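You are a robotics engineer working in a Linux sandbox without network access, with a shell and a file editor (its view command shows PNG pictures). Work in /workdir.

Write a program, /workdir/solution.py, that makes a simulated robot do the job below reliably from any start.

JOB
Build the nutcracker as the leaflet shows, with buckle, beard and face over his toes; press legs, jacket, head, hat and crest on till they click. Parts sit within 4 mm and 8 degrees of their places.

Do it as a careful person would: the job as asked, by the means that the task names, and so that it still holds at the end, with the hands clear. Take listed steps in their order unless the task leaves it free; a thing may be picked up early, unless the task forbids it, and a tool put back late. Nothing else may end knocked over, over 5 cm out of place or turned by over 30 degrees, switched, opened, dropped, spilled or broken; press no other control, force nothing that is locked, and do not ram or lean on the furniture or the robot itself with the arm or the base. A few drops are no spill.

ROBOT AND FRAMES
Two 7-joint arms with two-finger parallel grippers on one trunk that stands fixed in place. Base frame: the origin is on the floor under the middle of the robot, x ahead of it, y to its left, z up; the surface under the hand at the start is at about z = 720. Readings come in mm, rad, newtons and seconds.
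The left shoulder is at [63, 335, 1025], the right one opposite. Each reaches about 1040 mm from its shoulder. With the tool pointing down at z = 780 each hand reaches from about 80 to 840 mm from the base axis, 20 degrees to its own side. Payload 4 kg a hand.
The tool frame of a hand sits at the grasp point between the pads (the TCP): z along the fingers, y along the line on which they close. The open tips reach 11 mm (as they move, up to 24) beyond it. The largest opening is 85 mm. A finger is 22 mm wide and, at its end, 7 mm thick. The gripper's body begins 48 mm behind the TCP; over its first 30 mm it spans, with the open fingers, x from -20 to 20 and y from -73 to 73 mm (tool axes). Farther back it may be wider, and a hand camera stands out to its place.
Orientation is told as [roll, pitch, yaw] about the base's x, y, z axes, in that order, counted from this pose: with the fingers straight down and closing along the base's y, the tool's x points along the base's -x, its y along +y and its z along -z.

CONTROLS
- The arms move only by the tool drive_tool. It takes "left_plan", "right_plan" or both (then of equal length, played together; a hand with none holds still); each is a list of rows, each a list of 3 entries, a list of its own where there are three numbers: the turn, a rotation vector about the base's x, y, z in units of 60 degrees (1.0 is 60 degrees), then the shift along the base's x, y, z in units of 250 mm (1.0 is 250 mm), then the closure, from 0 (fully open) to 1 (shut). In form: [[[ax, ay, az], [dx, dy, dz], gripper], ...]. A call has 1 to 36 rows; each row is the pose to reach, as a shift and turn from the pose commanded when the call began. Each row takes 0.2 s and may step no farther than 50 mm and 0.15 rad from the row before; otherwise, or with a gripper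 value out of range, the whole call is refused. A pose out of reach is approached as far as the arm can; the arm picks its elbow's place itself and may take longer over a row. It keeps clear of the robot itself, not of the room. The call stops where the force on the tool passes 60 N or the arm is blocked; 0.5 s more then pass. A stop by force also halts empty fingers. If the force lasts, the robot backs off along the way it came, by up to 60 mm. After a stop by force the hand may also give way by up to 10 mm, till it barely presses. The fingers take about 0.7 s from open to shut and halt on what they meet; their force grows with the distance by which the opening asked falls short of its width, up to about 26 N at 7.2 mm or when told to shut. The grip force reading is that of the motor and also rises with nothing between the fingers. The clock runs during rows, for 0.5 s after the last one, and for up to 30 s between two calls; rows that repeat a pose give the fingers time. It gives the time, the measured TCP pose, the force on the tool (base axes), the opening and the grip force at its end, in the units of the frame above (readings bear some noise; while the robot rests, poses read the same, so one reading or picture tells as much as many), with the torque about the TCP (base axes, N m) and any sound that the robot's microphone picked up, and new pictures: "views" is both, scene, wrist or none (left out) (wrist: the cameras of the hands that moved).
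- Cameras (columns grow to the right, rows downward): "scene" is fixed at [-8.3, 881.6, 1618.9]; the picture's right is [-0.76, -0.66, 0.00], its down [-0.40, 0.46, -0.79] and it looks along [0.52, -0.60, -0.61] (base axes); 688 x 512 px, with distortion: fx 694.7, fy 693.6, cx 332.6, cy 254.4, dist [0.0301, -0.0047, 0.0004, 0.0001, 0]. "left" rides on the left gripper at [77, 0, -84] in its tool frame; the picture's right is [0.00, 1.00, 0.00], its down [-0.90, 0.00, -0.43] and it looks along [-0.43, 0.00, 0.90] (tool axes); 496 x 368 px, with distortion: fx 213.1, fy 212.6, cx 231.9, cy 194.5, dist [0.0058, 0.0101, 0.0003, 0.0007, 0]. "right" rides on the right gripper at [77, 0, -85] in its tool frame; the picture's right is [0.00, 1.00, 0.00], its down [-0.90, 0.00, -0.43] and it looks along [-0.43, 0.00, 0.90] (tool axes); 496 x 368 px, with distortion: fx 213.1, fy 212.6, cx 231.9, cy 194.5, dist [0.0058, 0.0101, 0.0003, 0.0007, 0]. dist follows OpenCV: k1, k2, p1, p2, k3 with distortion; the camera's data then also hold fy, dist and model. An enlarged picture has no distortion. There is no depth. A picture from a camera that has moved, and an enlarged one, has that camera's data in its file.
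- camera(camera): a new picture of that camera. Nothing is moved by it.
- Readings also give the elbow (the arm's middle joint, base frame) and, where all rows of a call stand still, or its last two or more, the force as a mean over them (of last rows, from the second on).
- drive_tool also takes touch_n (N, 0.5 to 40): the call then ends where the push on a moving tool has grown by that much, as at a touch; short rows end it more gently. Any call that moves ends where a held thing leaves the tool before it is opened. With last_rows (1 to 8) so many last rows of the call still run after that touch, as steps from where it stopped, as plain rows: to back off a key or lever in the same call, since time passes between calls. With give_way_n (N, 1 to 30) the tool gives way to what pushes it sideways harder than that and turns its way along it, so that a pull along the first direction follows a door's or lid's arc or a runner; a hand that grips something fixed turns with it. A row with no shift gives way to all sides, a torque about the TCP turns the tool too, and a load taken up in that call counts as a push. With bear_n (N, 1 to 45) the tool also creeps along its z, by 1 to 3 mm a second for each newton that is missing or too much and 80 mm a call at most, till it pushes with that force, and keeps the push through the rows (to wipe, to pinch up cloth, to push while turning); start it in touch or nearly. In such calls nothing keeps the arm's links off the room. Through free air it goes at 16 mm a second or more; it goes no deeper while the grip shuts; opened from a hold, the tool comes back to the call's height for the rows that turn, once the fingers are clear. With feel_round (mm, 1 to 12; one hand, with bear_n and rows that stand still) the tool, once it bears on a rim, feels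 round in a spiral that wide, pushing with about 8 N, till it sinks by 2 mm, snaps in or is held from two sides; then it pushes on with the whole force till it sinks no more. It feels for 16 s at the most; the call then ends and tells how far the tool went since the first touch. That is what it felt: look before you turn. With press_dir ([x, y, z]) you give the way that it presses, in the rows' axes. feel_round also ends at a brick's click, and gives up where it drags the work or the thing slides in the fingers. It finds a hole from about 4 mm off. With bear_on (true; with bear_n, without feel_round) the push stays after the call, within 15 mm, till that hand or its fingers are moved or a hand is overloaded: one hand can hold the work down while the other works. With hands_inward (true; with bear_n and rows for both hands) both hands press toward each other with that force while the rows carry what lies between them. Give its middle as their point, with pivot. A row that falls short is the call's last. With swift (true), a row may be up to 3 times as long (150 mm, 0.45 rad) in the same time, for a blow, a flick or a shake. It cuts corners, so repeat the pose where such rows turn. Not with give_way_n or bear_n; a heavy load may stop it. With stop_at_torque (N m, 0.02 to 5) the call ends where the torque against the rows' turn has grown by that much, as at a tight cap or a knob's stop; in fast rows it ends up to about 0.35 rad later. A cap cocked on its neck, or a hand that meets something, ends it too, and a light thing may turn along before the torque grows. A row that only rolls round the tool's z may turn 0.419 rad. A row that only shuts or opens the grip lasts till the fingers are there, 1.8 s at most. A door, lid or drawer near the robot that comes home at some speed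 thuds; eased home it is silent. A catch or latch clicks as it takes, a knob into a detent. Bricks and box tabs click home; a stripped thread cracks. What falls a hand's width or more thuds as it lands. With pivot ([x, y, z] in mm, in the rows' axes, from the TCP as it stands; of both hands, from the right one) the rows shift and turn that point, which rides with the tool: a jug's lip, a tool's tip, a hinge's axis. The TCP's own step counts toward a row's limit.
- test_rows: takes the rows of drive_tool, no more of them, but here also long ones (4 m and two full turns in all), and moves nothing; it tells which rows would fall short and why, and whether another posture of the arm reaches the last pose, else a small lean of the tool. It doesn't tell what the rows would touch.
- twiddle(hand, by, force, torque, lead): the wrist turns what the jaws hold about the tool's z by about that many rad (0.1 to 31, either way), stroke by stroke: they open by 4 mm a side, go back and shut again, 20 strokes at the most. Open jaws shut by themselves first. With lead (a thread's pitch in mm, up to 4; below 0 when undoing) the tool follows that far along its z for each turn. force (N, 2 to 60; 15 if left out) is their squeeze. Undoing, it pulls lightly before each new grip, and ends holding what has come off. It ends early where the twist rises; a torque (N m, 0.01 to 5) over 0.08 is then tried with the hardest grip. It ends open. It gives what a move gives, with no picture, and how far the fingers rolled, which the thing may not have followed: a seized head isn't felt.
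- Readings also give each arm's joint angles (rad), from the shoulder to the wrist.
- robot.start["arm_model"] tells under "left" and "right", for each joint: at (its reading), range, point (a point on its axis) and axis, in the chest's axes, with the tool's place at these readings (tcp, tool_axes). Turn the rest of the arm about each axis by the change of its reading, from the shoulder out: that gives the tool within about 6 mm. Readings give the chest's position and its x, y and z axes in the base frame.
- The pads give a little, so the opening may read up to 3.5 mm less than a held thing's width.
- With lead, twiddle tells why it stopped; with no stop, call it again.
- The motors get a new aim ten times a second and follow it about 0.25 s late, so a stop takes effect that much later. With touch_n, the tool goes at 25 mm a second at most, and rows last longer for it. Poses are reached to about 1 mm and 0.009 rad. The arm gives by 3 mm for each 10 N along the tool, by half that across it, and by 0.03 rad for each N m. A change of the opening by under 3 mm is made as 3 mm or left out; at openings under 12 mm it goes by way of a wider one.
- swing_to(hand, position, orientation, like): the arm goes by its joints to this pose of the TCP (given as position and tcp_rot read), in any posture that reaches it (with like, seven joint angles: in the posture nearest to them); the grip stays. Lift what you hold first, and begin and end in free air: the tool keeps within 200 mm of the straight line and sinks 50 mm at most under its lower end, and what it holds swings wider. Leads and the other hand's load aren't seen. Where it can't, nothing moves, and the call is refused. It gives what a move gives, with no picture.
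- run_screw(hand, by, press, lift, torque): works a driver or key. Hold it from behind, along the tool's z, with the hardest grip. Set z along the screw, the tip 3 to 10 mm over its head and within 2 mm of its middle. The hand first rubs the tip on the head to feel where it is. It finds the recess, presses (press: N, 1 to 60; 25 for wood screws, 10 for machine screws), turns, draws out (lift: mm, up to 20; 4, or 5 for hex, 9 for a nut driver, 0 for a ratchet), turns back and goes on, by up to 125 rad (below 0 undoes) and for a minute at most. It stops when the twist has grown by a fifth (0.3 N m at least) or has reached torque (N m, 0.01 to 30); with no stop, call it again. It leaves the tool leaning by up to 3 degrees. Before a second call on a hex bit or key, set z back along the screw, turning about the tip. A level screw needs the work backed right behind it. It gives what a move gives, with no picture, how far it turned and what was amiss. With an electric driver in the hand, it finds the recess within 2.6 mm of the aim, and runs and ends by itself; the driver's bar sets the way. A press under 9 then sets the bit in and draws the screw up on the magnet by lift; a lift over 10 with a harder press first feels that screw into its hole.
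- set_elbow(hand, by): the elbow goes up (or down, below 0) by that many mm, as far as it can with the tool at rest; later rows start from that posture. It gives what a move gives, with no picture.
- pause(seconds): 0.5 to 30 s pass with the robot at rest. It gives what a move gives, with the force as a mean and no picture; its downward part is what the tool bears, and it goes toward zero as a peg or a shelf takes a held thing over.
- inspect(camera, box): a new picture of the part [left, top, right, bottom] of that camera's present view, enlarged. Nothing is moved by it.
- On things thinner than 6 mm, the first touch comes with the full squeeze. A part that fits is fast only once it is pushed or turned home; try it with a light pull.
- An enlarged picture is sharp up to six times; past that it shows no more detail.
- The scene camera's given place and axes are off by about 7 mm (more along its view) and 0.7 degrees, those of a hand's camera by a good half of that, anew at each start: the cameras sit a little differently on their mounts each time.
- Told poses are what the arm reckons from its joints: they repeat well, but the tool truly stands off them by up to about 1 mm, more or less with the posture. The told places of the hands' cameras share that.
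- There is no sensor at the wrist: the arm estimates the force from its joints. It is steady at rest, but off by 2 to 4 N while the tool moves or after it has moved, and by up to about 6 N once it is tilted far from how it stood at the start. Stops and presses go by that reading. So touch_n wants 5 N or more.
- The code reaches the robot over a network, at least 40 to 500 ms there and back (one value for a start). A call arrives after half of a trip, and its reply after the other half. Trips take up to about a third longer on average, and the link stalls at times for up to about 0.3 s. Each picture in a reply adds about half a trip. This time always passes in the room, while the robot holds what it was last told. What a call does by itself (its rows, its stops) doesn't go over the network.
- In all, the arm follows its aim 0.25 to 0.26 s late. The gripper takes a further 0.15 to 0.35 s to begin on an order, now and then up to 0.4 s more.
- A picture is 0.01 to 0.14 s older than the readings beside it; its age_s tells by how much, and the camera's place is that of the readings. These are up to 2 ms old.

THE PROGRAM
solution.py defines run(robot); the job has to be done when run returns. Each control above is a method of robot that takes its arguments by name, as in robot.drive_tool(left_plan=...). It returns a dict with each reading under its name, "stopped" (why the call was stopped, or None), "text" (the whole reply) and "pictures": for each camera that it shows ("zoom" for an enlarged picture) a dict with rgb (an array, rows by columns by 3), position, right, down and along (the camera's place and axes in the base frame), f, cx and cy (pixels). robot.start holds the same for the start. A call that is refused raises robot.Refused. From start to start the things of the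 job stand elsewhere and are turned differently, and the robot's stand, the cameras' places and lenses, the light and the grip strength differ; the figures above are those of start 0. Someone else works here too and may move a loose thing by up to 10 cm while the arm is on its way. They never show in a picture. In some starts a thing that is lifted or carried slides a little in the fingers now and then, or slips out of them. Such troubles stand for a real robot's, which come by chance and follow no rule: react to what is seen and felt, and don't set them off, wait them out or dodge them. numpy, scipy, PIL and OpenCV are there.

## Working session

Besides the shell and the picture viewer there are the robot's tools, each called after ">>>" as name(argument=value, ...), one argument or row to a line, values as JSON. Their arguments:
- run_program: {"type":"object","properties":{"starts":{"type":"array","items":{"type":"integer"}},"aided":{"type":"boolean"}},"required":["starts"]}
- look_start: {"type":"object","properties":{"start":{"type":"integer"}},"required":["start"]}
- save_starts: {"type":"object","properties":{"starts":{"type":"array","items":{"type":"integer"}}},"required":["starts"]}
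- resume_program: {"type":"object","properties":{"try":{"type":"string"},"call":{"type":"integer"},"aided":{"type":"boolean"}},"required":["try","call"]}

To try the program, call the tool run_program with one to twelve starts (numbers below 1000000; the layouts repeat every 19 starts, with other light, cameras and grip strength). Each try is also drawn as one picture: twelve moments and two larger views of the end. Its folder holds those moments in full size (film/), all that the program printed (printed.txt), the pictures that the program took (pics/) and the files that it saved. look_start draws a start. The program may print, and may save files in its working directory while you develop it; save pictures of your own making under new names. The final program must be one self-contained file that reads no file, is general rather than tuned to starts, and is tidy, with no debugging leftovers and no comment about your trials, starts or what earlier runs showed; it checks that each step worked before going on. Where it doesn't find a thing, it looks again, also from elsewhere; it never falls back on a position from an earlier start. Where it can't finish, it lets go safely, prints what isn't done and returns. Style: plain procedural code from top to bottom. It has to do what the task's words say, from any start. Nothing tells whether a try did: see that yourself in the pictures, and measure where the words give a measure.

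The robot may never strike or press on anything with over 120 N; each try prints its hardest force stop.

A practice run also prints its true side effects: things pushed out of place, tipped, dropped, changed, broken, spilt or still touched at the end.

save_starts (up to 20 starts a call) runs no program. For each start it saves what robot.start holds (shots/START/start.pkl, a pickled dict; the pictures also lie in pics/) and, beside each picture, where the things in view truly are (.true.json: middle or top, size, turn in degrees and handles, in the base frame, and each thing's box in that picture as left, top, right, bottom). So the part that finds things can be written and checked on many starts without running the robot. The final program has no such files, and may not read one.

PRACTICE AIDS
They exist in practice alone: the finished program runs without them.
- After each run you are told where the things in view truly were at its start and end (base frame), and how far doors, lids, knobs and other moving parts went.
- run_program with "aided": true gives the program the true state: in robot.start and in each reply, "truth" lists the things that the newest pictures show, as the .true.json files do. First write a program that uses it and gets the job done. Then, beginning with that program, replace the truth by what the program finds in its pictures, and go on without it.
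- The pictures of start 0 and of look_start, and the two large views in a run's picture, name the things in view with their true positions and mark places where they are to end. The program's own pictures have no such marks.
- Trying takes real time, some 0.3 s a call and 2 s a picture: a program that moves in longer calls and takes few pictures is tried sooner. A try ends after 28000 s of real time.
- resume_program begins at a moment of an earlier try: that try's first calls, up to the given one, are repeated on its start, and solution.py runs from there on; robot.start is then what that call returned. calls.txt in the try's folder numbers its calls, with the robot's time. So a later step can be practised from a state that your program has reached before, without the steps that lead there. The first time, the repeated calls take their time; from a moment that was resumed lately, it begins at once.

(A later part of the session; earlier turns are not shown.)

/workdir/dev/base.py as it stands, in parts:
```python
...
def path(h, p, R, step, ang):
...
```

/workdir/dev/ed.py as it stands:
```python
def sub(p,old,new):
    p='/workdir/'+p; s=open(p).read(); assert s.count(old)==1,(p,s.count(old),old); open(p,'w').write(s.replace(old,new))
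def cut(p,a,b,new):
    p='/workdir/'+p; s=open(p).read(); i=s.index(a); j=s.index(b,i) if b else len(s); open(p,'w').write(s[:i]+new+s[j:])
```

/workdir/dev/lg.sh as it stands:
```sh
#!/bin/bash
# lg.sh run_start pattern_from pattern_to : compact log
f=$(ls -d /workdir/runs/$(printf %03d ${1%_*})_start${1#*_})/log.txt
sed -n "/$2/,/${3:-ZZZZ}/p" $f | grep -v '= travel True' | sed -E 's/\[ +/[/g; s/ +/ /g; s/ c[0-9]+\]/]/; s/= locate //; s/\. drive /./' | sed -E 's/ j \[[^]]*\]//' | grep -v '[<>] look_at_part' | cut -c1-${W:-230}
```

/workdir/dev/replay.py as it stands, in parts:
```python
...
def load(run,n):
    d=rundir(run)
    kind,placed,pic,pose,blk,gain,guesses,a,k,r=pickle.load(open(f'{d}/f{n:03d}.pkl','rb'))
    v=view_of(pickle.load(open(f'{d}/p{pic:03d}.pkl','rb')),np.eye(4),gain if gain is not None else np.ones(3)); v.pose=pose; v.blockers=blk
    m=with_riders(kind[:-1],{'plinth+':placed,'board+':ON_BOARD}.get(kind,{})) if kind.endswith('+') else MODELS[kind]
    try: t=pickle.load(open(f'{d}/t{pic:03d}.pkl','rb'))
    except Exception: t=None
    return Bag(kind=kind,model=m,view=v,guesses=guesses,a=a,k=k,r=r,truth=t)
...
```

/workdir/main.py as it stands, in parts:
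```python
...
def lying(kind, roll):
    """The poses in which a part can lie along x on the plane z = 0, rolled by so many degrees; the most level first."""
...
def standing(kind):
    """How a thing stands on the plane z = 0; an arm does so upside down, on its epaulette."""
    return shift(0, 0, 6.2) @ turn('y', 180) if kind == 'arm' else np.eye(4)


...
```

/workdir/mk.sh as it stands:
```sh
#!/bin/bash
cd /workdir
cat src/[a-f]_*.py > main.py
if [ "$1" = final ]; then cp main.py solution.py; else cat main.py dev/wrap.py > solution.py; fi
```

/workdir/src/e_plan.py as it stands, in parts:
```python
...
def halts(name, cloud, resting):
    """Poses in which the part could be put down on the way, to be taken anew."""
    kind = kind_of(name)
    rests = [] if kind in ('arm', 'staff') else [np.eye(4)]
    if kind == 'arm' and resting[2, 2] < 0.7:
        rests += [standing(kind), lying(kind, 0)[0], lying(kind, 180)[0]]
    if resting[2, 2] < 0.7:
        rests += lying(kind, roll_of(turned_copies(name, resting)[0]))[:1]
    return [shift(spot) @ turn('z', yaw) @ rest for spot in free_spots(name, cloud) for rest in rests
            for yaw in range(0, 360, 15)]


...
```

```bash
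cd /workdir; W=175 dev/lg.sh 58_462 'fit_part staff' | grep -v -E '\] *\.[lr] [0-9]+ \[' | head -70; W=175 dev/lg.sh 54_428 'fit_part arm 2' 'fit_part head' | grep -E 'plan|take|put_|lose|slip|travel' | head -30; W=175 dev/lg.sh 58_452 'fit_part arm 2' 'fit_part head' | grep -E 'plan|take|put_|lose|slip|travel|test' | head -30
```

```text
[370 t565] > fit_part staff
[370 t565] = plan None
[370 t565] = plan staff left w8.8 lean0 tilt 63 at [628.9 531.6 803.9] goal 21 end [684. 88.6 726.8][0. 0. 65.5]
[370 t565] > take staff
[373 t599] f135 p106 board q0.77 e0.81 c0.70 n3 [685. 468.1 719.8][-0.1 -0. -100.4] ERR [0.1 1.1 -0.4] yaw -0 tilt 0/0
[374 t599] f136 p107 staff q0.86 e0.82 c0.93 n3 [641.5 512. 726. ][-0.1 -0.6 -47.5] ERR [3.1 -3.1 1.5] yaw 0 tilt 1/0
[375 t599] .l 16 {'touch_n': 10} [628.1 532.5 804.1] F [-1.6 -0.5 -0.3] gap 18.0 
[376 t604] f137 p108 staff q0.94 e0.97 c0.59 n3 [642. 511.7 724.9][0.1 -2.7 -59.5] ERR [1.8 -0.9 0.3] yaw -0 tilt 3/0
[378 t607] = look_at_load True hold [-62.5 0.1 -52.3]zyz[-0.1 63. -0.1]
[378 t607] = plan staff left w8.7 lean0 tilt 63 at [676.4 72. 806.2] goal 21 end [684. 88.6 726.8][0. 0. 65.5]
[378 t607] > put_on left staff False
[378 t607] > park right
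[383 t629] > holds_steady left
[383 t629] = look_at_load True hold [-62.5 0.1 -52.3]zyz[-0.1 63. -0.1]
[383 t629] < holds_steady True
[384 t629] f138 p109 plinth+ q0.80 e0.77 c0.86 n1 [641.1 122.8 719.9][0. 0.1 111.7] ERR [0.1 -0.2 0.4] yaw -1 tilt 0/0
[384 t629] f139 p109 plinth+ q0.82 e0.79 c0.85 n5 [641.1 123.4 719.8][0. 0.1 112.1] ERR [0.1 0.5 0.3] yaw -1 tilt 0/0
[384 t629] = measure_figure [685.2 91.1 726.2][-0.2 -0.1 67.8]
[384 t629] = travel False left
[384 t629] = plan None
[384 t629] > put_aside left
[387 t644] .l 18 {'touch_n': 7.5} [589.4 300.2 746.5] F [-0.3 -1.8 1.1] gap 8.7 ["stopped in row 18 (left hand): the force on the tool changed by as much as was asked; the com
[390 t653] < put_aside True
[391 t653] . pause l 0 {'seconds': 2} [601. 299.5 812.2] F [-0.4 -0.5 -2.9] gap 17.7 
[392 t656] f140 p110 staff q0.91 e0.89 c0.95 n3 [510.6 302.8 725.1]zyz[1.2 88.7 12.2] ERR [0.1 0.6 0. ] yaw 0 tilt 89/88
[392 t656] f141 p110 staff q0.92 e0.89 c0.95 n75 [510.6 302.7 725.3]zyz[1.2 88.8 -16.5] ERR [0. 0.5 0.1] yaw 0 tilt 89/88
[392 t656] = plan staff left w8.8 lean0 tilt 1 at [610.1 304.8 747.5] goal None end [719. -117.7 725.2]zyz[150. 88.5 0. ]
[392 t656] > take staff
[395 t666] f142 p111 staff q0.90 e0.87 c0.94 n3 [510.8 303. 725.6]zyz[1.2 89.3 -3.9] ERR [0.3 0.8 -0.3] yaw -0 tilt 89/88
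[395 t666] f143 p111 staff q0.90 e0.87 c0.94 n75 [510.8 303. 725.6]zyz[1.2 89.3 -3.9] ERR [0.3 0.8 -0.3] yaw -0 tilt 89/88
[396 t666] .l 17 {'touch_n': 10} [611.2 304.7 747.1] F [1.8 -0.4 0.5] gap 22.5 
[397 t670] f144 p112 staff q0.88 e0.86 c0.89 n3 [511.5 303.1 725.5]zyz[1.1 89.4 -3.9] ERR [1. 0.7 -0.7] yaw 0 tilt 89/88
[399 t674] = look_at_load True hold [-99.9 0.3 -20.7]zyz[-0.1 89.9 0.3]
[399 t674] = plan staff left w8.7 lean0 tilt 1 at [635.2 -65.2 748.4] goal None end [705.4 -135.4 725.2]zyz[135. 88.5 0. ]
[399 t674] > set_down left
[401 t691] > holds_steady left
[401 t691] = look_at_load True hold [-99.9 0.3 -20.7]zyz[-0.1 89.9 0.3]
[401 t691] < holds_steady True
[403 t692] .l 6 {'touch_n': 7.5} [635.8 -65.3 746.6] F [0. -0.6 0. ] gap 8.7 
[405 t697] = plan staff right w8.8 lean0 tilt 12 at [635.8 -65.8 748.6] goal 11 end [684.5 89.5 726.8][0. 0. -83.3]
[405 t697] > take staff
[405 t697] > park left
[410 t709] f145 p113 staff q0.94 e0.91 c0.98 n3 [707.8 -136.8 724.7]zyz[134.9 88.2 -177.8] ERR [0.4 -0.3 0.4] yaw -0 tilt 88/88
[410 t709] f146 p113 staff q0.94 e0.91 c0.98 n75 [707.8 -136.8 724.7]zyz[134.9 88.2 178.5] ERR [0.4 -0.3 0.4] yaw -0 tilt 88/88
[411 t709] .r 16 {'touch_n': 10} [638.9 -67.2 748.7] F [2.4 1.8 0.3] gap 23.1 
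[412 t713] f147 p114 staff q0.88 e0.85 c0.93 n3 [707.6 -136.9 724.9]zyz[134.9 88.2 179.7] ERR [0.2 -0.4 0.6] yaw -0 tilt 88/88
[415 t718] = look_at_load True hold [91.1 -0.4 -44.7]zyz[179.8 75.9 -179.7]
[415 t718] = plan staff right w8.7 lean0 tilt 76 at [687. 68.5 826.1] goal 11 end [684.5 89.5 726.8][0. 0. -83.3]
[415 t718] > put_on right staff False
[417 t723] > holds_steady right
[417 t723] = look_at_load True hold [91.1 -0.4 -44.7]zyz[179.8 75.9 -179.7]
[417 t723] < holds_steady True
[418 t723] f148 p115 plinth+ q0.85 e0.78 c0.96 n1 [640.6 123.3 720.8][-0. -0. 112.1] ERR [-0.4 0.3 1.3] yaw -1 tilt 0/0
[418 t723] f149 p115 plinth+ q0.84 e0.77 c0.96 n5 [640.5 123.3 720.8][-0. -0. 112.1] ERR [-0.5 0.3 1.3] yaw -1 tilt 0/0
[418 t723] = measure_figure [684.2 90.7 727.3][-0.1 0.2 -82.1]
[420 t726] > holds_steady right
[420 t726] = look_at_load True hold [91.1 -0.4 -44.7]zyz[179.8 75.9 -179.7]
[420 t726] < holds_steady True
[422 t728] .r 14 {'touch_n': 7.5} [695.6 70.8 842.5] F [0.4 0. 0.8] gap 8.7 ["stopped in row 13 (right hand): the force on the tool changed by as much as was asked; the comman
[423 t731] f150 p116 figure q0.45 e0.37 c0.61 n1 [696.9 72.9 744.8][-0. 0. 97.] 
[423 t731] f151 p116 figure q0.46 e0.31 c0.83 n1 [695.5 79.1 744.8][0. 0. 97.] 
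[423 t731] f152 p116 figure q0.72 e0.68 c0.77 n1 [693.5 88.8 744.8][0. 0. 97.] 
[423 t731] f153 p116 figure q0.98 e0.99 c0.83 n1 [693.2 91.4 744.8][0. 0. 97.] 
[423 t731] f154 p116 figure q0.65 e0.52 c0.93 n1 [693.4 100.9 744.8][-0. 0. 97.] 
[423 t731] f155 p116 figure q0.62 e0.47 c0.94 n1 [691.4 111.7 744.8][0. 0. 97.] 
[423 t731] f156 p116 figure q0.68 e0.55 c0.95 n1 [691.1 114.9 744.8][0. 0. 97.] 
[423 t731] = look_at_tip p116 [693.2 91.4 744.8] exp [692.9 92.3 744.8] d [0.3 -0.9 0. ]
[427 t734] .r 11 {'touch_n': 7.5} [688.8 69.2 839.2] F [0.1 -0.5 -0.8] gap 8.7 ["stopped in row 7 (right hand): the force on the tool changed by as much as was asked; the comm
[428 t736] .r 14 {'bear_n': 9} [688.8 69.3 824.8] F [-0.9 -0.6 8.3] gap 8.7 
[432 t745] < put_on on
[239 t393] = plan arm 2 left w21.8 lean0 tilt 22 at [763.9 480.5 848.7] goal 0 end [634.7 62.4 908.8][0. 0. -112.6]
[239 t393] > take arm 2
[249 t409] = plan arm 2 left w22.1 lean0 tilt 24 at [632.3 55.8 927.4] goal 0 end [634.7 62.4 908.8][0. 0. -112.6]
[249 t409] > put_on left arm 2 False
[251 t413] = travel False left
[251 t413] > lose left
The arm 2 slipped out of the left hand.
[258 t423] = plan arm 2 left w19.7 lean0 tilt 16 at [756.1 197.9 753.2] goal None end [700.3 267.5 731.8]zyz[30. 87. -93.]
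[258 t423] > take arm 2
[261 t445] = plan arm 2 left w19.7 lean0 tilt 26 at [755.9 204. 751.6] goal None end [604.1 -116.2 731. ]zyz[75. 88. -91.]
[261 t445] > take arm 2
[264 t464] = plan None
[273 t487] = plan arm 2 left w19.9 lean0 tilt 21 at [746.7 237.4 752.9] goal None end [670. 250. 726.]zyz[-60. 180. 0.]
[273 t487] > take arm 2
[283 t517] = plan arm 2 left w20.0 lean0 tilt 78 at [650.9 242.2 762.7] goal None end [670. 250. 726.]zyz[-60. 180. 0.]
[285 t536] = travel False left
[285 t536] > lose left
The arm 2 slipped out of the left hand.
[292 t546] = plan arm 2 left w19.6 lean0 tilt 15 at [680.6 174.7 771.9] goal None end [595. -150. 726.]zyz[105. 180. 0.]
[292 t546] > take arm 2
[301 t578] = plan arm 2 left w20.5 lean0 tilt 78 at [579.4 -157.6 768.3] goal None end [595. -150. 726.]zyz[105. 180. 0.]
[303 t596] = travel False left
[303 t596] > lose left
The arm 2 slipped out of the left hand.
[312 t616] = plan arm 2 left w19.5 lean0 tilt 40 at [522.6 -154.5 751.4] goal None end [595. -50. 726.]zyz[-45. 180. 0.]
[312 t616] > take arm 2
[317 t640] = plan arm 2 left w19.5 lean0 tilt 42 at [521.3 -152.1 750.7] goal None end [595. -50. 726.]zyz[-60. 180. 0.]
[317 t640] > take arm 2
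[325 t659] = plan arm 2 left w20.5 lean0 tilt 51 at [573.6 -53.2 772.7] goal None end [595. -50. 726.]zyz[-60. 180. 0.]
[329 t675] > put_aside left
[292 t446] = plan arm 2 left w21.8 lean-12 tilt 15 at [849.8 344. 842. ] goal 0 end [641.4 47.3 909.3][0. 0. 63.3]
[292 t446] > take arm 2
[298 t459] = plan None
[298 t459] = plan arm 2 left w21.8 lean-12 tilt 14 at [850.9 341.7 845.3] goal 0 end [641.4 47.3 909.3][0. 0. 63.3]
[298 t459] > take arm 2
[301 t464] = plan arm 2 left w21.8 lean-16 tilt 18 at [850.1 343.4 844.6] goal 0 end [641.4 47.3 909.3][0. 0. 63.3]
[301 t464] > take arm 2
[310 t477] = plan arm 2 left w24.0 lean0 tilt 13 at [642.4 53.9 923.5] goal 0 end [641.4 47.3 909.3][0. 0. 63.3]
[310 t477] > put_on left arm 2 False
[323 t499] < put_on on
```

```bash
cd /workdir; cat > /tmp/e1.py <<'EOF'
import sys; sys.path.insert(0,'dev')
from ed import *
sub('src/e_plan.py',"""    rests = [] if kind in ('arm', 'staff') else [np.eye(4)]
    if kind == 'arm' and resting[2, 2] < 0.7:
        rests += [standing(kind), lying(kind, 0)[0], lying(kind, 180)[0]]
    if resting[2, 2] < 0.7:
""","""    rests = lying(kind, 0)[:1] if kind == 'staff' else [] if kind == 'arm' else [np.eye(4)]
    if kind == 'arm' and resting[2, 2] < 0.7:
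        rests += [standing(kind), lying(kind, 0)[0], lying(kind, 180)[0]]
    if kind != 'staff' and resting[2, 2] < 0.7:
""")
EOF
python3 /tmp/e1.py; ./mk.sh; export OMP_NUM_THREADS=1; (timeout 280 python3 dev/t_flow.py 6 -r seed=284485 staff 2>&1 | cut -c1-500;  timeout 280 python3 dev/t_flow.py 6 6 6 2 2 0 18 -j staff 2>&1 | cut -c1-500) > /tmp/s1.txt & timeout 560 python3 dev/t_flow.py 7 8 9 10 11 12 -r 2>&1 | cut -c1-400; wait; cat /tmp/s1.txt
```

```text
seed 310758 7 |leg l25/12 |leg l25/0 |ski r18/25 |bel l52/0 |jac r67/49 |arm l22/2 l22/22 l22/2++ see34 |arm l22/22 see57 |hea r48/25 |hat r56/38 |cre r19/1 |sta l9/63 (50s 16m L6060 R51)
seed 923200 8 |leg l25/12 |leg l25/0 |ski r18/38h l18/0 |bel l52/0 |jac r67/5h l67/49 |arm l22/9 l22/2+ l22/9 l22/2 see57 |arm l22/9 see34 |hea r48/25 |hat l56/5 |cre r19/12 |sta l9/50 (68s 20m L7378 R314)
seed 987376 9 |leg l25/12 |leg l25/0 |ski r18/12 |bel l52/0 |jac r67/37h r56/25 |arm l22/3 l22/22 l22/8 l22/22 l22/8 see30 |arm l22/22 see27 |hea l48/12 |hat r56/25 |cre r19/12 |sta l9/63 (50s 18m L7052 R556)
seed 296251 10 |leg l25/12 |leg l25/0 |ski l18/0 |bel l52/0 |jac r67/28h l67/37 |arm l22/3 l22/22 l22/3 l22/22 l22/3 see30 |arm l22/22 see27 |hea r48/12 |hat l56/12 |cre r28/30h r19/1 |sta l9/38 (73s 18m L6416 R60)
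seed 88296 11 |leg l25/12 |leg l25/0 |ski l18/12 |bel l52/0 |jac r67/24h l56/5 |arm l22/2 l22/9+ l22/2+ see57 |arm l22/9 see34 |hea r48/38 |hat r56/38 |cre r19/12 |sta l9/38 (49s 16m L6345 R127)
seed 980835 12 |leg l25/12 |leg l25/5 |ski l18/12 |bel l52/0 |jac r67/12 |arm l22/22 l22/8 l22/2 l22/22+ see30 |arm l22/8 see34 |hea r48/12 |hat r56/25 |cre r28/15h r19/1 |sta l9/38 (72s 16m L6751 R2)
seed 284485 6 |sta l9/76h r9/12 (82s 5m L1683 R123)
6 |sta l9/76h r9/12 (47s 4m L1287 R122)
6 |sta l9/76h r9/12 (45s 4m L1276 R37)
6 |sta l9/76h r9/12 (47s 4m L1240 R40)
2 |sta l9/76 (25s 2m L462 R0)
2 |sta l9/76 (25s 2m L468 R0)
0 |sta l9/50 (16s 2m L505 R0)
18 |sta l9/63 (9s 2m L475 R0)
```

```bash
cd /workdir; (OMP_NUM_THREADS=1 nohup nice -n 15 python3 dev/t_flow.py 13 14 15 16 17 18 0 1 2 3 4 5 6 7 8 9 10 11 12 13 14 15 16 17 18 -r > /tmp/rand1.txt 2>&1 &); for d in runs/0{5[0-9],60}_start*; do f=$d/log.txt; [ -f $f ] || f=$d/printed.txt; n=$(grep -v '^\[' $f | grep -v "is built" | sed 's/The //; s/ slipped out of the .* hand\./;/' | tr '\n' ' ' | cut -c1-210); [ -n "$n" ] && echo "${d#runs/} $n"; done; ls -d runs/0{5[0-9],60}_start* | wc -l
```

```text
051_start401 Stopped: one part only. Not done: head, hat, crest, staff. 
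052_start415 belt; 
052_start416 skirt; 
052_start417 jacket;        [-0. ,  1. ,  0. ,  0.2],        [-0. , -0. ,  1. , -0.1],        [ 0. ,  0. ,  0. ,  1. ]]), doubt=0, gain=array([1.1, 1. , 0.9], dtype=float32), load=None, hold=array([[ 1. ,  0. ,  0.1, -9.1],
052_start418        [ 0. ,  1. ,  0. ,  5.5],        [-0. , -0. ,  1. , 13.3],        [ 0. ,  0. ,  0. ,  1. ]]), doubt=0, gain=array([1., 1., 1.], dtype=float32), load=None, hold=array([[-1. ,  0. ,  0. , 14.8],        [ 0
052_start419 crest; 
052_start420 Stopped: the staff would not go on. Not done: staff. 
054_start427 skirt; skirt; jacket; jacket; Stopped: the crest is nowhere to be seen. Not done: crest, staff. 
054_start428 arm 2; arm 2; arm 2; Stopped: the arm 2 is nowhere to be seen. Not done: arm 2, head, hat, crest, staff. 
054_start431 skirt; jacket; crest; Stopped: the plinth is nowhere to be seen. Not done: crest, staff. There is no safe place to leave the crest. 
054_start433 head; 
054_start434 jacket; 
054_start439 head; Stopped: the head is nowhere to be seen. Not done: head, hat, crest, staff. 
055_start428 Stopped: one part only. Not done: head, hat, crest, staff. 
056_start443 jacket; jacket; 
056_start448 skirt; 
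056_start449 jacket; head; Stopped: the head is nowhere to be seen. Not done: head, hat, crest, staff. 
057_start449 Stopped: one part only. Not done: hat, crest, staff. 
058_start453 jacket; jacket; Stopped: the arm 1 would not go on. Not done: arm 1, arm 2, head, hat, crest, staff. Stopped: the left arm finds no way back. 
058_start456 Stopped: the plinth is nowhere to be seen. Not done: arm 1, arm 2, head, hat, crest, staff. 
058_start461 Stopped: no grip takes the arm 1 to its place. Not done: arm 1, arm 2, head, hat, crest, staff. 
058_start462 hat; 
059_start471 Stopped: the arm 2 is nowhere to be seen. Not done: arm 2, head, hat, crest, staff. 
060_start484 leg 1; 
060_start488 arm 2; crest; 
060_start490 head; 
77
```

```bash
cd /workdir; ./mk.sh; ls dev/hook.py 2>/dev/null
```

```text
(no output)
```

>>> run_program(
  starts=[427,428,431,439,449,453,443,415,416,417,434,448],
  aided=true,
)

```text
start 427: the program ran to its end; ended at 730 s after 439 calls; force stops 0; side effects: none; picture: runs/061_start427/film.png
truly, at the start (base frame, mm): nutcracker plinth middle [646.0, 75.0, 738.0], turned 4.0 degrees; coat skirt middle [798.0, -258.0, 746.0], turned 172.0 degrees; buckled belt middle [710.0, 435.0, 746.0], turned -98.0 degrees; sleeved arm middle [770.0, 349.0, 795.0], turned -98.0 degrees; sleeved arm middle [779.0, 412.0, 795.0], turned 82.0 degrees; parade staff middle [651.0, 438.0, 810.0], turned -98.0 degrees; booted leg middle [608.0, 343.0, 780.0], turned -98.0 degrees; booted leg middle [667.0, 335.0, 780.0], turned -98.0 degrees; braided jacket middle [703.0, -365.0, 747.0], turned 94.0 degrees; painted head middle [587.0, -158.0, 746.0], turned 113.0 degrees; tall hat middle [697.0, -144.0, 744.0], turned 170.0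 degrees; hat crest middle [643.0, -240.0, 729.0], turned -90.0 degrees; nutcracker parts board middle [700.0, 391.0, 775.0], turned -98.0 degrees
truly, at the end (base frame, mm): nutcracker plinth middle [646.0, 75.0, 738.0], turned 4.0 degrees; coat skirt middle [647.0, 75.0, 838.0], turned -176.0 degrees; buckled belt middle [647.0, 74.0, 846.0], turned 4.0 degrees; sleeved arm middle [615.0, 73.0, 874.0], turned -176.0 degrees; sleeved arm middle [678.0, 77.0, 874.0], turned 4.0 degrees; parade staff middle [602.0, 44.0, 812.0], turned 51.0 degrees; booted leg middle [661.0, 76.0, 784.0], turned -71.0 degrees; booted leg middle [632.0, 74.0, 784.0], turned -131.0 degrees; braided jacket middle [647.0, 80.0, 890.0], turned 4.0 degrees; painted head middle [647.0, 72.0, 944.0], turned 3.0 degrees; tall hat middle [647.0, 75.0, 984.0], turned 173.0 degrees; hat crest middle [647.0, 75.0, 1013.0], turned -87.0 degrees; nutcracker parts board middle [700.0, 391.0, 775.0], turned -98.0 degrees
The jacket slipped out of the right hand.
The jacket slipped out of the right hand.
The nutcracker is built.

start 428: the program ran to its end; ended at 736 s after 428 calls; force stops 0; side effects: none; picture: runs/061_start428/film.png
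truly, at the start (base frame, mm): nutcracker plinth middle [646.0, 93.0, 738.0], turned 68.0 degrees; coat skirt middle [570.0, -130.0, 746.0], turned -141.0 degrees; buckled belt middle [691.0, 488.0, 746.0], turned -92.0 degrees; sleeved arm middle [759.0, 409.0, 795.0], turned -92.0 degrees; sleeved arm middle [762.0, 472.0, 795.0], turned 88.0 degrees; parade staff middle [632.0, 485.0, 810.0], turned -92.0 degrees; booted leg middle [598.0, 386.0, 780.0], turned -92.0 degrees; booted leg middle [658.0, 384.0, 780.0], turned -92.0 degrees; braided jacket middle [874.0, -242.0, 747.0], turned -126.0 degrees; painted head middle [668.0, -250.0, 746.0], turned -44.0 degrees; tall hat middle [681.0, -75.0, 744.0], turned 28.0 degrees; hat crest middle [806.0, -181.0, 729.0], turned 100.0 degrees; nutcracker parts board middle [686.0, 443.0, 775.0], turned -92.0 degrees; nutcracker leaflet middle [869.0, 78.0, 853.0], turned -91.0 degrees
truly, at the end (base frame, mm): nutcracker plinth middle [646.0, 93.0, 738.0], turned 68.0 degrees; coat skirt middle [646.0, 93.0, 838.0], turned -113.0 degrees; buckled belt middle [647.0, 92.0, 846.0], turned 67.0 degrees; sleeved arm middle [658.0, 122.0, 874.0], turned 67.0 degrees; sleeved arm middle [633.0, 64.0, 874.0], turned -113.0 degrees; parade staff middle [654.0, 39.0, 812.0], turned 39.0 degrees; booted leg middle [651.0, 106.0, 784.0], turned 157.0 degrees; booted leg middle [640.0, 79.0, 784.0], turned -99.0 degrees; braided jacket middle [642.0, 95.0, 890.0], turned 67.0 degrees; painted head middle [649.0, 92.0, 944.0], turned 67.0 degrees; tall hat middle [646.0, 93.0, 984.0], turned 63.0 degrees; hat crest middle [646.0, 93.0, 1014.0], turned -108.0 degrees; nutcracker parts board middle [686.0, 443.0, 775.0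], turned -92.0 degrees
The nutcracker is built.

start 431: the program ran to its end; ended at 1010 s after 534 calls; force stops 0; side effects: none; picture: runs/061_start431/film.png
truly, at the start (base frame, mm): nutcracker plinth middle [654.0, 76.0, 738.0], turned 41.0 degrees; coat skirt middle [723.0, -174.0, 746.0], turned -2.0 degrees; buckled belt middle [699.0, 403.0, 746.0], turned -81.0 degrees; sleeved arm middle [781.0, 338.0, 795.0], turned -81.0 degrees; sleeved arm middle [771.0, 401.0, 795.0], turned 99.0 degrees; parade staff middle [642.0, 389.0, 810.0], turned -81.0 degrees; booted leg middle [627.0, 286.0, 780.0], turned -81.0 degrees; booted leg middle [686.0, 295.0, 780.0], turned -81.0 degrees; braided jacket middle [629.0, -111.0, 747.0], turned -122.0 degrees; painted head middle [601.0, -353.0, 746.0], turned 139.0 degrees; tall hat middle [630.0, -204.0, 744.0], turned -115.0 degrees; hat crest middle [768.0, -290.0, 729.0], turned 163.0 degrees; nutcracker parts board middle [702.0, 358.0, 775.0], turned -81.0 degrees
truly, at the end (base frame, mm): nutcracker plinth middle [655.0, 76.0, 738.0], turned 41.0 degrees; coat skirt middle [655.0, 75.0, 838.0], turned 39.0 degrees; buckled belt middle [656.0, 74.0, 846.0], turned 39.0 degrees; sleeved arm middle [679.0, 95.0, 874.0], turned 39.0 degrees; sleeved arm middle [630.0, 56.0, 874.0], turned -141.0 degrees; parade staff middle [639.0, 25.0, 813.0], turned -49.0 degrees; booted leg middle [643.0, 66.0, 784.0], turned -4.0 degrees; booted leg middle [666.0, 85.0, 784.0], turned 71.0 degrees; braided jacket middle [652.0, 79.0, 890.0], turned 39.0 degrees; painted head middle [657.0, 73.0, 944.0], turned 39.0 degrees; tall hat middle [655.0, 75.0, 984.0], turned -123.0 degrees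; hat crest middle [655.0, 75.0, 1013.0], turned -126.0 degrees
solution.py:2144: UserWarning: Gimbal lock detected. Setting third angle to zero since it is not possible to uniquely determine all angles.
  if show is not None: _log('=', name, show(r, *a, **k))
The arm 2 slipped out of the left hand.
The crest slipped out of the right hand.
The nutcracker is built.

start 439: the program ran to its end; ended at 669 s after 367 calls; force stops 0; side effects: none; picture: runs/061_start439/film.png
truly, at the start (base frame, mm): nutcracker plinth middle [649.0, -31.0, 738.0], turned 141.0 degrees; coat skirt middle [670.0, -231.0, 746.0], turned 24.0 degrees; buckled belt middle [681.0, 320.0, 746.0], turned -70.0 degrees; sleeved arm middle [774.0, 272.0, 795.0], turned -70.0 degrees; sleeved arm middle [752.0, 331.0, 795.0], turned 110.0 degrees; parade staff middle [628.0, 295.0, 810.0], turned -70.0 degrees; booted leg middle [634.0, 191.0, 780.0], turned -70.0 degrees; booted leg middle [690.0, 211.0, 780.0], turned -70.0 degrees; braided jacket middle [791.0, -387.0, 747.0], turned 75.0 degrees; painted head middle [603.0, -345.0, 746.0], turned -59.0 degrees; tall hat middle [687.0, -443.0, 744.0], turned 168.0 degrees; hat crest middle [605.0, -466.0, 729.0], turned -8.0 degrees; nutcracker parts board middle [693.0, 276.0, 775.0], turned -70.0 degrees
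truly, at the end (base frame, mm): nutcracker plinth middle [649.0, -31.0, 738.0], turned 141.0 degrees; coat skirt middle [649.0, -31.0, 838.0], turned -38.0 degrees; buckled belt middle [650.0, -30.0, 846.0], turned 142.0 degrees; sleeved arm middle [674.0, -51.0, 874.0], turned -39.0 degrees; sleeved arm middle [625.0, -12.0, 874.0], turned 141.0 degrees; parade staff middle [701.0, -42.0, 813.0], turned 126.0 degrees; booted leg middle [638.0, -22.0, 784.0], turned -115.0 degrees; booted leg middle [660.0, -40.0, 784.0], turned -70.0 degrees; braided jacket middle [646.0, -35.0, 890.0], turned 141.0 degrees; painted head middle [651.0, -29.0, 944.0], turned 141.0 degrees; tall hat middle [649.0, -31.0, 984.0], turned 128.0 degrees; hat crest middle [649.0, -31.0, 1014.0], turned -102.0 degrees
The nutcracker is built.

start 449: the program ran to its end; ended at 762 s after 468 calls; force stops 0; side effects: none; picture: runs/061_start449/film.png
truly, at the start (base frame, mm): nutcracker plinth middle [664.0, 26.0, 738.0], turned -81.0 degrees; coat skirt middle [615.0, 196.0, 746.0], turned -77.0 degrees; buckled belt middle [692.0, 429.0, 746.0], turned -82.0 degrees; sleeved arm middle [774.0, 363.0, 795.0], turned -82.0 degrees; sleeved arm middle [765.0, 426.0, 795.0], turned 98.0 degrees; parade staff middle [635.0, 416.0, 810.0], turned -82.0 degrees; booted leg middle [619.0, 312.0, 780.0], turned -82.0 degrees; booted leg middle [679.0, 321.0, 780.0], turned -82.0 degrees; braided jacket middle [718.0, -390.0, 747.0], turned -139.0 degrees; painted head middle [662.0, -160.0, 746.0], turned 75.0 degrees; tall hat middle [808.0, -234.0, 744.0], turned 14.0 degrees; hat crest middle [825.0, -320.0, 729.0], turned 174.0 degrees; nutcracker parts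 board middle [695.0, 384.0, 775.0], turned -82.0 degrees; nutcracker leaflet middle [866.0, 30.0, 853.0], turned -91.0 degrees
truly, at the end (base frame, mm): nutcracker plinth middle [665.0, 26.0, 738.0], turned -81.0 degrees; coat skirt middle [665.0, 26.0, 838.0], turned -79.0 degrees; buckled belt middle [664.0, 26.0, 846.0], turned -79.0 degrees; sleeved arm middle [671.0, -6.0, 874.0], turned -79.0 degrees; sleeved arm middle [659.0, 57.0, 874.0], turned 101.0 degrees; parade staff middle [629.0, 69.0, 813.0], turned 9.0 degrees; booted leg middle [668.0, 11.0, 784.0], turned -127.0 degrees; booted leg middle [663.0, 40.0, 784.0], turned -111.0 degrees; braided jacket middle [670.0, 26.0, 890.0], turned -79.0 degrees; painted head middle [662.0, 25.0, 944.0], turned -80.0 degrees; tall hat middle [665.0, 25.0, 984.0], turned 36.0 degrees; hat crest middle [665.0, 25.0, 1013.0], turned -98.0 degrees; nutcracker parts board middle [695.0, 384.0, 775.0], turned -82.0 degrees
The head slipped out of the right hand.
The nutcracker is built.

start 453: the program ran to its end; ended at 896 s after 461 calls; force stops 0; side effects: none; picture: runs/061_start453/film.png
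truly, at the start (base frame, mm): nutcracker plinth middle [636.0, 218.0, 738.0], turned -15.0 degrees; coat skirt middle [687.0, 82.0, 746.0], turned -117.0 degrees; buckled belt middle [715.0, 482.0, 746.0], turned -105.0 degrees; sleeved arm middle [764.0, 390.0, 795.0], turned -105.0 degrees; sleeved arm middle [780.0, 451.0, 795.0], turned 75.0 degrees; parade staff middle [657.0, 492.0, 810.0], turned -105.0 degrees; booted leg middle [602.0, 403.0, 780.0], turned -105.0 degrees; booted leg middle [661.0, 387.0, 780.0], turned -105.0 degrees; braided jacket middle [614.0, -361.0, 747.0], turned 96.0 degrees; painted head middle [637.0, -97.0, 746.0], turned -9.0 degrees; tall hat middle [845.0, -217.0, 744.0], turned 76.0 degrees; hat crest middle [694.0, 7.0, 729.0], turned 164.0 degrees; nutcracker parts board middle [700.0, 439.0, 775.0], turned -105.0 degrees
truly, at the end (base frame, mm): nutcracker plinth middle [636.0, 218.0, 738.0], turned -15.0 degrees; coat skirt middle [637.0, 218.0, 838.0], turned 165.0 degrees; buckled belt middle [636.0, 217.0, 846.0], turned -15.0 degrees; sleeved arm middle [667.0, 210.0, 874.0], turned -15.0 degrees; sleeved arm middle [606.0, 226.0, 874.0], turned 165.0 degrees; parade staff middle [585.0, 206.0, 813.0], turned 12.0 degrees; booted leg middle [650.0, 214.0, 784.0], turned -161.0 degrees; booted leg middle [622.0, 222.0, 784.0], turned -59.0 degrees; braided jacket middle [638.0, 222.0, 890.0], turned -15.0 degrees; painted head middle [636.0, 214.0, 944.0], turned -15.0 degrees; hat crest middle [637.0, 218.0, 1013.0], turned 107.0 degrees; nutcracker parts board middle [700.0, 439.0, 775.0], turned -105.0 degrees
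The jacket slipped out of the right hand.
The nutcracker is built.

start 443: the program ran to its end; ended at 781 s after 411 calls; force stops 0; side effects: none; picture: runs/061_start443/film.png
truly, at the start (base frame, mm): nutcracker plinth middle [640.0, 123.0, 738.0], turned 113.0 degrees; coat skirt middle [635.0, -15.0, 746.0], turned -122.0 degrees; buckled belt middle [697.0, 510.0, 746.0], turned -100.0 degrees; sleeved arm middle [753.0, 422.0, 795.0], turned -100.0 degrees; sleeved arm middle [765.0, 485.0, 795.0], turned 80.0 degrees; parade staff middle [638.0, 516.0, 810.0], turned -100.0 degrees; booted leg middle [591.0, 423.0, 780.0], turned -100.0 degrees; booted leg middle [650.0, 412.0, 780.0], turned -100.0 degrees; braided jacket middle [669.0, -176.0, 747.0], turned 101.0 degrees; painted head middle [562.0, -283.0, 746.0], turned -160.0 degrees; tall hat middle [810.0, -160.0, 744.0], turned -115.0 degrees; hat crest middle [697.0, -346.0, 729.0], turned -153.0 degrees; nutcracker parts board middle [685.0, 467.0, 775.0], turned -100.0 degrees
truly, at the end (base frame, mm): nutcracker plinth middle [640.0, 123.0, 738.0], turned 113.0 degrees; coat skirt middle [640.0, 123.0, 838.0], turned -67.0 degrees; buckled belt middle [641.0, 123.0, 846.0], turned 114.0 degrees; sleeved arm middle [627.0, 152.0, 874.0], turned 114.0 degrees; sleeved arm middle [652.0, 94.0, 874.0], turned -66.0 degrees; parade staff middle [683.0, 93.0, 813.0], turned 109.0 degrees; booted leg middle [634.0, 136.0, 784.0], turned -172.0 degrees; booted leg middle [646.0, 110.0, 784.0], turned -101.0 degrees; braided jacket middle [635.0, 121.0, 890.0], turned 114.0 degrees; painted head middle [643.0, 124.0, 944.0], turned 113.0 degrees; tall hat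 middle [640.0, 123.0, 984.0], turned -93.0 degrees; nutcracker parts board middle [685.0, 467.0, 775.0], turned -100.0 degrees
The nutcracker is built.

start 415: the program ran to its end; ended at 658 s after 428 calls; force stops 0; side effects: none; picture: runs/061_start415/film.png
truly, at the start (base frame, mm): nutcracker plinth middle [636.0, 218.0, 738.0], turned -15.0 degrees; coat skirt middle [687.0, 82.0, 746.0], turned -117.0 degrees; buckled belt middle [715.0, 482.0, 746.0], turned -105.0 degrees; sleeved arm middle [764.0, 390.0, 795.0], turned -105.0 degrees; sleeved arm middle [780.0, 451.0, 795.0], turned 75.0 degrees; parade staff middle [657.0, 492.0, 810.0], turned -105.0 degrees; booted leg middle [602.0, 403.0, 780.0], turned -105.0 degrees; booted leg middle [661.0, 387.0, 780.0], turned -105.0 degrees; braided jacket middle [614.0, -361.0, 747.0], turned 96.0 degrees; painted head middle [637.0, -97.0, 746.0], turned -9.0 degrees; tall hat middle [845.0, -217.0, 744.0], turned 76.0 degrees; hat crest middle [694.0, 7.0, 729.0], turned 164.0 degrees; nutcracker parts board middle [700.0, 439.0, 775.0], turned -105.0 degrees
truly, at the end (base frame, mm): nutcracker plinth middle [636.0, 218.0, 738.0], turned -15.0 degrees; coat skirt middle [636.0, 218.0, 838.0], turned 166.0 degrees; buckled belt middle [636.0, 217.0, 846.0], turned -14.0 degrees; sleeved arm middle [667.0, 210.0, 874.0], turned -14.0 degrees; sleeved arm middle [605.0, 225.0, 874.0], turned 166.0 degrees; parade staff middle [583.0, 203.0, 812.0], turned 14.0 degrees; booted leg middle [650.0, 214.0, 784.0], turned -89.0 degrees; booted leg middle [622.0, 222.0, 784.0], turned -136.0 degrees; braided jacket middle [637.0, 222.0, 890.0], turned -14.0 degrees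; painted head middle [635.0, 214.0, 944.0], turned -14.0 degrees; tall hat middle [636.0, 218.0, 984.0], turned 48.0 degrees; hat crest middle [636.0, 218.0, 1013.0], turned -135.0 degrees; nutcracker parts board middle [700.0, 439.0, 775.0], turned -105.0 degrees
The nutcracker is built.

start 416: the program ran to its end; ended at 676 s after 422 calls; force stops 0; side effects: none; picture: runs/061_start416/film.png
truly, at the start (base frame, mm): nutcracker plinth middle [632.0, 140.0, 738.0], turned -110.0 degrees; coat skirt middle [612.0, -113.0, 746.0], turned 102.0 degrees; buckled belt middle [671.0, 446.0, 746.0], turned -96.0 degrees; sleeved arm middle [734.0, 362.0, 795.0], turned -96.0 degrees; sleeved arm middle [740.0, 425.0, 795.0], turned 84.0 degrees; parade staff middle [612.0, 447.0, 810.0], turned -96.0 degrees; booted leg middle [571.0, 350.0, 780.0], turned -96.0 degrees; booted leg middle [631.0, 344.0, 780.0], turned -96.0 degrees; braided jacket middle [602.0, -208.0, 758.0], turned -107.0 degrees; painted head middle [725.0, -239.0, 746.0], turned 126.0 degrees; tall hat middle [841.0, -242.0, 744.0], turned -165.0 degrees; hat crest middle [799.0, -387.0, 729.0], turned -129.0 degrees; nutcracker parts board middle [662.0, 401.0, 775.0], turned -96.0 degrees; nutcracker leaflet middle [846.0, 39.0, 853.0], turned -96.0 degrees
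truly, at the end (base frame, mm): nutcracker plinth middle [632.0, 140.0, 738.0], turned -110.0 degrees; coat skirt middle [632.0, 140.0, 838.0], turned -111.0 degrees; buckled belt middle [630.0, 141.0, 846.0], turned -111.0 degrees; sleeved arm middle [643.0, 170.0, 874.0], turned 69.0 degrees; sleeved arm middle [620.0, 111.0, 874.0], turned -111.0 degrees; parade staff middle [622.0, 194.0, 812.0], turned -62.0 degrees; booted leg middle [627.0, 126.0, 784.0], turned -170.0 degrees; booted leg middle [637.0, 154.0, 784.0], turned 55.0 degrees; braided jacket middle [636.0, 139.0, 890.0], turned -111.0 degrees; painted head middle [628.0, 142.0, 944.0], turned -111.0 degrees; tall hat middle [632.0, 140.0, 984.0], turned -142.0 degrees; hat crest middle [632.0, 140.0, 1013.0], turned -77.0 degrees; nutcracker parts board middle [662.0, 401.0, 775.0], turned -96.0 degrees
The skirt slipped out of the left hand.
The nutcracker is built.

start 417: the program ran to its end; ended at 707 s after 424 calls; force stops 0; side effects: none; picture: runs/061_start417/film.png
truly, at the start (base frame, mm): nutcracker plinth middle [652.0, 159.0, 738.0], turned 163.0 degrees; coat skirt middle [620.0, -35.0, 746.0], turned -86.0 degrees; buckled belt middle [761.0, 472.0, 746.0], turned -87.0 degrees; sleeved arm middle [836.0, 399.0, 795.0], turned -87.0 degrees; sleeved arm middle [833.0, 462.0, 795.0], turned 93.0 degrees; parade staff middle [703.0, 463.0, 810.0], turned -87.0 degrees; booted leg middle [678.0, 362.0, 780.0], turned -87.0 degrees; booted leg middle [738.0, 365.0, 780.0], turned -87.0 degrees; braided jacket middle [606.0, -224.0, 747.0], turned 25.0 degrees; painted head middle [692.0, -378.0, 746.0], turned -19.0 degrees; tall hat middle [781.0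, -247.0, 744.0], turned -37.0 degrees; hat crest middle [643.0, -142.0, 729.0], turned 25.0 degrees; nutcracker parts board middle [760.0, 426.0, 775.0], turned -87.0 degrees
truly, at the end (base frame, mm): nutcracker plinth middle [652.0, 159.0, 738.0], turned 163.0 degrees; coat skirt middle [652.0, 158.0, 838.0], turned -17.0 degrees; buckled belt middle [652.0, 159.0, 846.0], turned 164.0 degrees; sleeved arm middle [622.0, 167.0, 874.0], turned 163.0 degrees; sleeved arm middle [682.0, 149.0, 874.0], turned -17.0 degrees; parade staff middle [705.0, 175.0, 813.0], turned -122.0 degrees; booted leg middle [638.0, 163.0, 784.0], turned 178.0 degrees; booted leg middle [666.0, 155.0, 784.0], turned -16.0 degrees; braided jacket middle [651.0, 154.0, 890.0], turned 163.0 degrees; painted head middle [653.0, 162.0, 944.0], turned 165.0 degrees; tall hat middle [652.0, 158.0, 984.0], turned -43.0 degrees; hat crest middle [652.0, 158.0, 1013.0], turned -95.0 degrees
The nutcracker is built.

start 434: the program ran to its end; ended at 628 s after 393 calls; force stops 0; side effects: none; picture: runs/061_start434/film.png
truly, at the start (base frame, mm): nutcracker plinth middle [636.0, 218.0, 738.0], turned -15.0 degrees; coat skirt middle [687.0, 82.0, 746.0], turned -117.0 degrees; buckled belt middle [715.0, 482.0, 746.0], turned -105.0 degrees; sleeved arm middle [764.0, 390.0, 795.0], turned -105.0 degrees; sleeved arm middle [780.0, 451.0, 795.0], turned 75.0 degrees; parade staff middle [657.0, 492.0, 810.0], turned -105.0 degrees; booted leg middle [602.0, 403.0, 780.0], turned -105.0 degrees; booted leg middle [661.0, 387.0, 780.0], turned -105.0 degrees; braided jacket middle [614.0, -361.0, 747.0], turned 96.0 degrees; painted head middle [637.0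, -97.0, 746.0], turned -9.0 degrees; tall hat middle [845.0, -217.0, 744.0], turned 76.0 degrees; hat crest middle [694.0, 7.0, 729.0], turned 164.0 degrees; nutcracker parts board middle [700.0, 439.0, 775.0], turned -105.0 degrees
truly, at the end (base frame, mm): nutcracker plinth middle [636.0, 218.0, 738.0], turned -15.0 degrees; coat skirt middle [636.0, 218.0, 838.0], turned 165.0 degrees; buckled belt middle [636.0, 217.0, 846.0], turned -15.0 degrees; sleeved arm middle [666.0, 210.0, 874.0], turned -15.0 degrees; sleeved arm middle [605.0, 226.0, 874.0], turned 165.0 degrees; parade staff middle [584.0, 203.0, 812.0], turned 14.0 degrees; booted leg middle [650.0, 214.0, 784.0], turned -89.0 degrees; booted leg middle [622.0, 222.0, 784.0], turned -137.0 degrees; braided jacket middle [637.0, 223.0, 890.0], turned -15.0 degrees; painted head middle [635.0, 215.0, 944.0], turned -15.0 degrees; tall hat middle [636.0, 218.0, 984.0], turned 48.0 degrees; hat crest middle [636.0, 218.0, 1013.0], turned -133.0 degrees; nutcracker parts board middle [700.0, 439.0, 775.0], turned -105.0 degrees
The jacket slipped out of the right hand.
The nutcracker is built.

start 448: the program ran to its end; ended at 769 s after 385 calls; force stops 0; side effects: none; picture: runs/061_start448/film.png
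truly, at the start (base frame, mm): nutcracker plinth middle [651.0, 182.0, 738.0], turned -96.0 degrees; coat skirt middle [702.0, 21.0, 746.0], turned -63.0 degrees; buckled belt middle [667.0, 515.0, 746.0], turned -78.0 degrees; sleeved arm middle [753.0, 455.0, 795.0], turned -78.0 degrees; sleeved arm middle [740.0, 517.0, 795.0], turned 102.0 degrees; parade staff middle [611.0, 498.0, 810.0], turned -78.0 degrees; booted leg middle [602.0, 394.0, 780.0], turned -78.0 degrees; booted leg middle [661.0, 406.0, 780.0], turned -78.0 degrees; braided jacket middle [587.0, -72.0, 747.0], turned 69.0 degrees; painted head middle [671.0, -228.0, 746.0], turned -58.0 degrees; tall hat middle [836.0, -210.0, 744.0], turned -105.0 degrees; hat crest middle [717.0, -82.0, 729.0], turned 27.0 degrees
truly, at the end (base frame, mm): nutcracker plinth middle [651.0, 182.0, 738.0], turned -96.0 degrees; coat skirt middle [652.0, 181.0, 838.0], turned 83.0 degrees; buckled belt middle [650.0, 182.0, 846.0], turned -97.0 degrees; sleeved arm middle [648.0, 150.0, 874.0], turned -97.0 degrees; sleeved arm middle [656.0, 213.0, 874.0], turned 83.0 degrees; parade staff middle [628.0, 234.0, 813.0], turned -41.0 degrees; booted leg middle [650.0, 167.0, 784.0], turned -143.0 degrees; booted leg middle [653.0, 196.0, 784.0], turned 71.0 degrees; braided jacket middle [656.0, 181.0, 890.0], turned -97.0 degrees; painted head middle [648.0, 182.0, 944.0], turned -98.0 degrees; tall hat middle [652.0, 181.0, 984.0], turned -71.0 degrees; hat crest middle [652.0, 181.0, 1013.0], turned -81.0 degrees; nutcracker parts board middle [673.0, 470.0, 775.0], turned -78.0 degrees
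The nutcracker is built.
```

```bash
cd /workdir; cut -c1-260 /tmp/rand1.txt | grep -E "GIVEUP|X[a-z]|NOSEE|Trace" ; wc -l /tmp/rand1.txt; cat > dev/t1.py <<'EOF'
import pickle,glob,numpy as np,re
for d in sorted(glob.glob('/workdir/runs/0[56][0-9]_start*'))[-48:]:
    ts=sorted(glob.glob(d+'/t*.pkl'))
    if not ts: continue
    pl=None; st=None
    for p in ts:
        for t in pickle.load(open(p,'rb')):
            if t['name'].endswith('plinth'): pl=t
    for p in ts[-4:]:
        for t in pickle.load(open(p,'rb')):
            if t['name'].endswith('staff'): st=t
    if st is None: continue
    a=np.radians(pl['yaw']); R=np.array([[np.cos(a),-np.sin(a)],[np.sin(a),np.cos(a)]])
    off=R.T@(np.array(st['centre'][:2])-pl['centre'][:2])-[-47,-28]
    print(d.split('/')[-1],off.round(1),round(np.hypot(*off),1),st['centre'][2],st['tilt'],end=' | ')
print(); print(st); print(pl)
EOF
python3 dev/t1.py
```

```text
25 /tmp/rand1.txt
058_start452 [0.2 0.8] 0.8 812.0 0 | 058_start453 [ -3.6 298.1] 298.1 810.0 0 | 058_start454 [-0.3  0.1] 0.3 812.0 0 | 058_start455 [ 2.  -2.5] 3.2 813.0 2 | 058_start456 [ 185.9 -206. ] 277.5 810.0 0 | 058_start457 [ 2. -1.] 2.2 813.0 2 | 058_start458 [ 3.3 -2.2] 4.0 813.0 2 | 058_start459 [-0.1 -0.4] 0.4 812.0 0 | 058_start460 [-2.6 -0.2] 2.6 813.0 2 | 058_start461 [276.2  64.1] 283.5 810.0 0 | 058_start462 [0.4 0. ] 0.4 812.0 0 | 058_start463 [-0.1 -0.2] 0.2 812.0 0 | 059_start464 [-3.7  0.2] 3.7 813.0 2 | 059_start465 [ 0.4 -0. ] 0.4 812.0 0 | 059_start466 [-0.1  0.4] 0.4 812.0 0 | 059_start467 [-2.3 -0.3] 2.3 813.0 2 | 059_start468 [0.2 1. ] 1.0 812.0 0 | 059_start469 [-0.7  0.6] 0.9 812.0 0 | 059_start470 [0.9 2.7] 2.8 813.0 2 | 059_start471 [-320.5  -45.9] 323.8 810.0 0 | 059_start472 [0.7 0.1] 0.7 812.0 0 | 059_start473 [-2.5  0.4] 2.6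 813.0 2 | 059_start475 [-0.5 -1.8] 1.8 813.0 2 | 059_start480 [ 0.4 -0.6] 0.7 812.0 0 | 061_start415 [-0.3 -0.2] 0.4 812.0 0 | 061_start416 [-0.3  0.1] 0.3 812.0 0 | 061_start417 [ 1.  -2.8] 3.0 813.0 2 | 061_start427 [0.9 0.1] 1.0 812.0 0 | 061_start428 [-0.1  0.4] 0.4 812.0 0 | 061_start431 [1.5 0. ] 1.5 813.0 2 | 061_start434 [0.7 0.1] 0.7 812.0 0 | 061_start439 [-0.3  3.8] 3.8 813.0 2 | 061_start443 [2.6 0.1] 2.6 813.0 2 | 061_start448 [-2.3 -0.3] 2.3 813.0 2 | 061_start449 [-1.1 -0.8] 1.4 813.0 1 | 061_start453 [0.8 3.2] 3.3 813.0 2 | 
{'name': 'parade staff', 'centre': [585.0, 206.0, 813.0], 'size': [18.0, 18.0, 171.0], 'yaw': 12.0, 'tilt': 2, 'foot_top_z': [727.0, 898.0]}
{'name': 'nutcracker plinth', 'centre': [636.0, 218.0, 738.0], 'size': [130.0, 94.0, 37.0], 'yaw': -15.0, 'tilt': 0, 'foot_top_z': [720.0, 757.0]}
```

```bash
cd /workdir; cut -c1-250 /tmp/rand1.txt | awk '{print $3, $(NF-3)}' | tr '\n' ';'; grep -c GIVEUP /tmp/rand1.txt; rm -f dev/hook.py; ./mk.sh final; cp solution.py dev/final_v2.py; diff dev/final_v1.py dev/final_v2.py; (OMP_NUM_THREADS=1 nohup nice -n 15 python3 dev/t_flow.py 0 1 2 3 4 5 6 7 8 9 10 11 12 13 14 15 16 17 18 15 18 3 6 2 -r -j > /tmp/rand2.txt 2>&1 &)
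```

```text
13 (49s;14 (46s;15 (80s;16 (93s;17 (193s;18 (75s;0 (115s;1 (122s;2 (86s;3 (51s;4 (107s;5 (98s;6 (96s;7 (81s;8 (120s;9 (49s;10 (49s;11 (41s;12 (40s;13 (49s;14 (42s;15 (63s;16 (45s;17 (42s;18 (49s;0
1518c1518
<     rests = [] if kind in ('arm', 'staff') else [np.eye(4)]
---
>     rests = lying(kind, 0)[:1] if kind == 'staff' else [] if kind == 'arm' else [np.eye(4)]
1521c1521
<     if resting[2, 2] < 0.7:
---
>     if kind != 'staff' and resting[2, 2] < 0.7:
```

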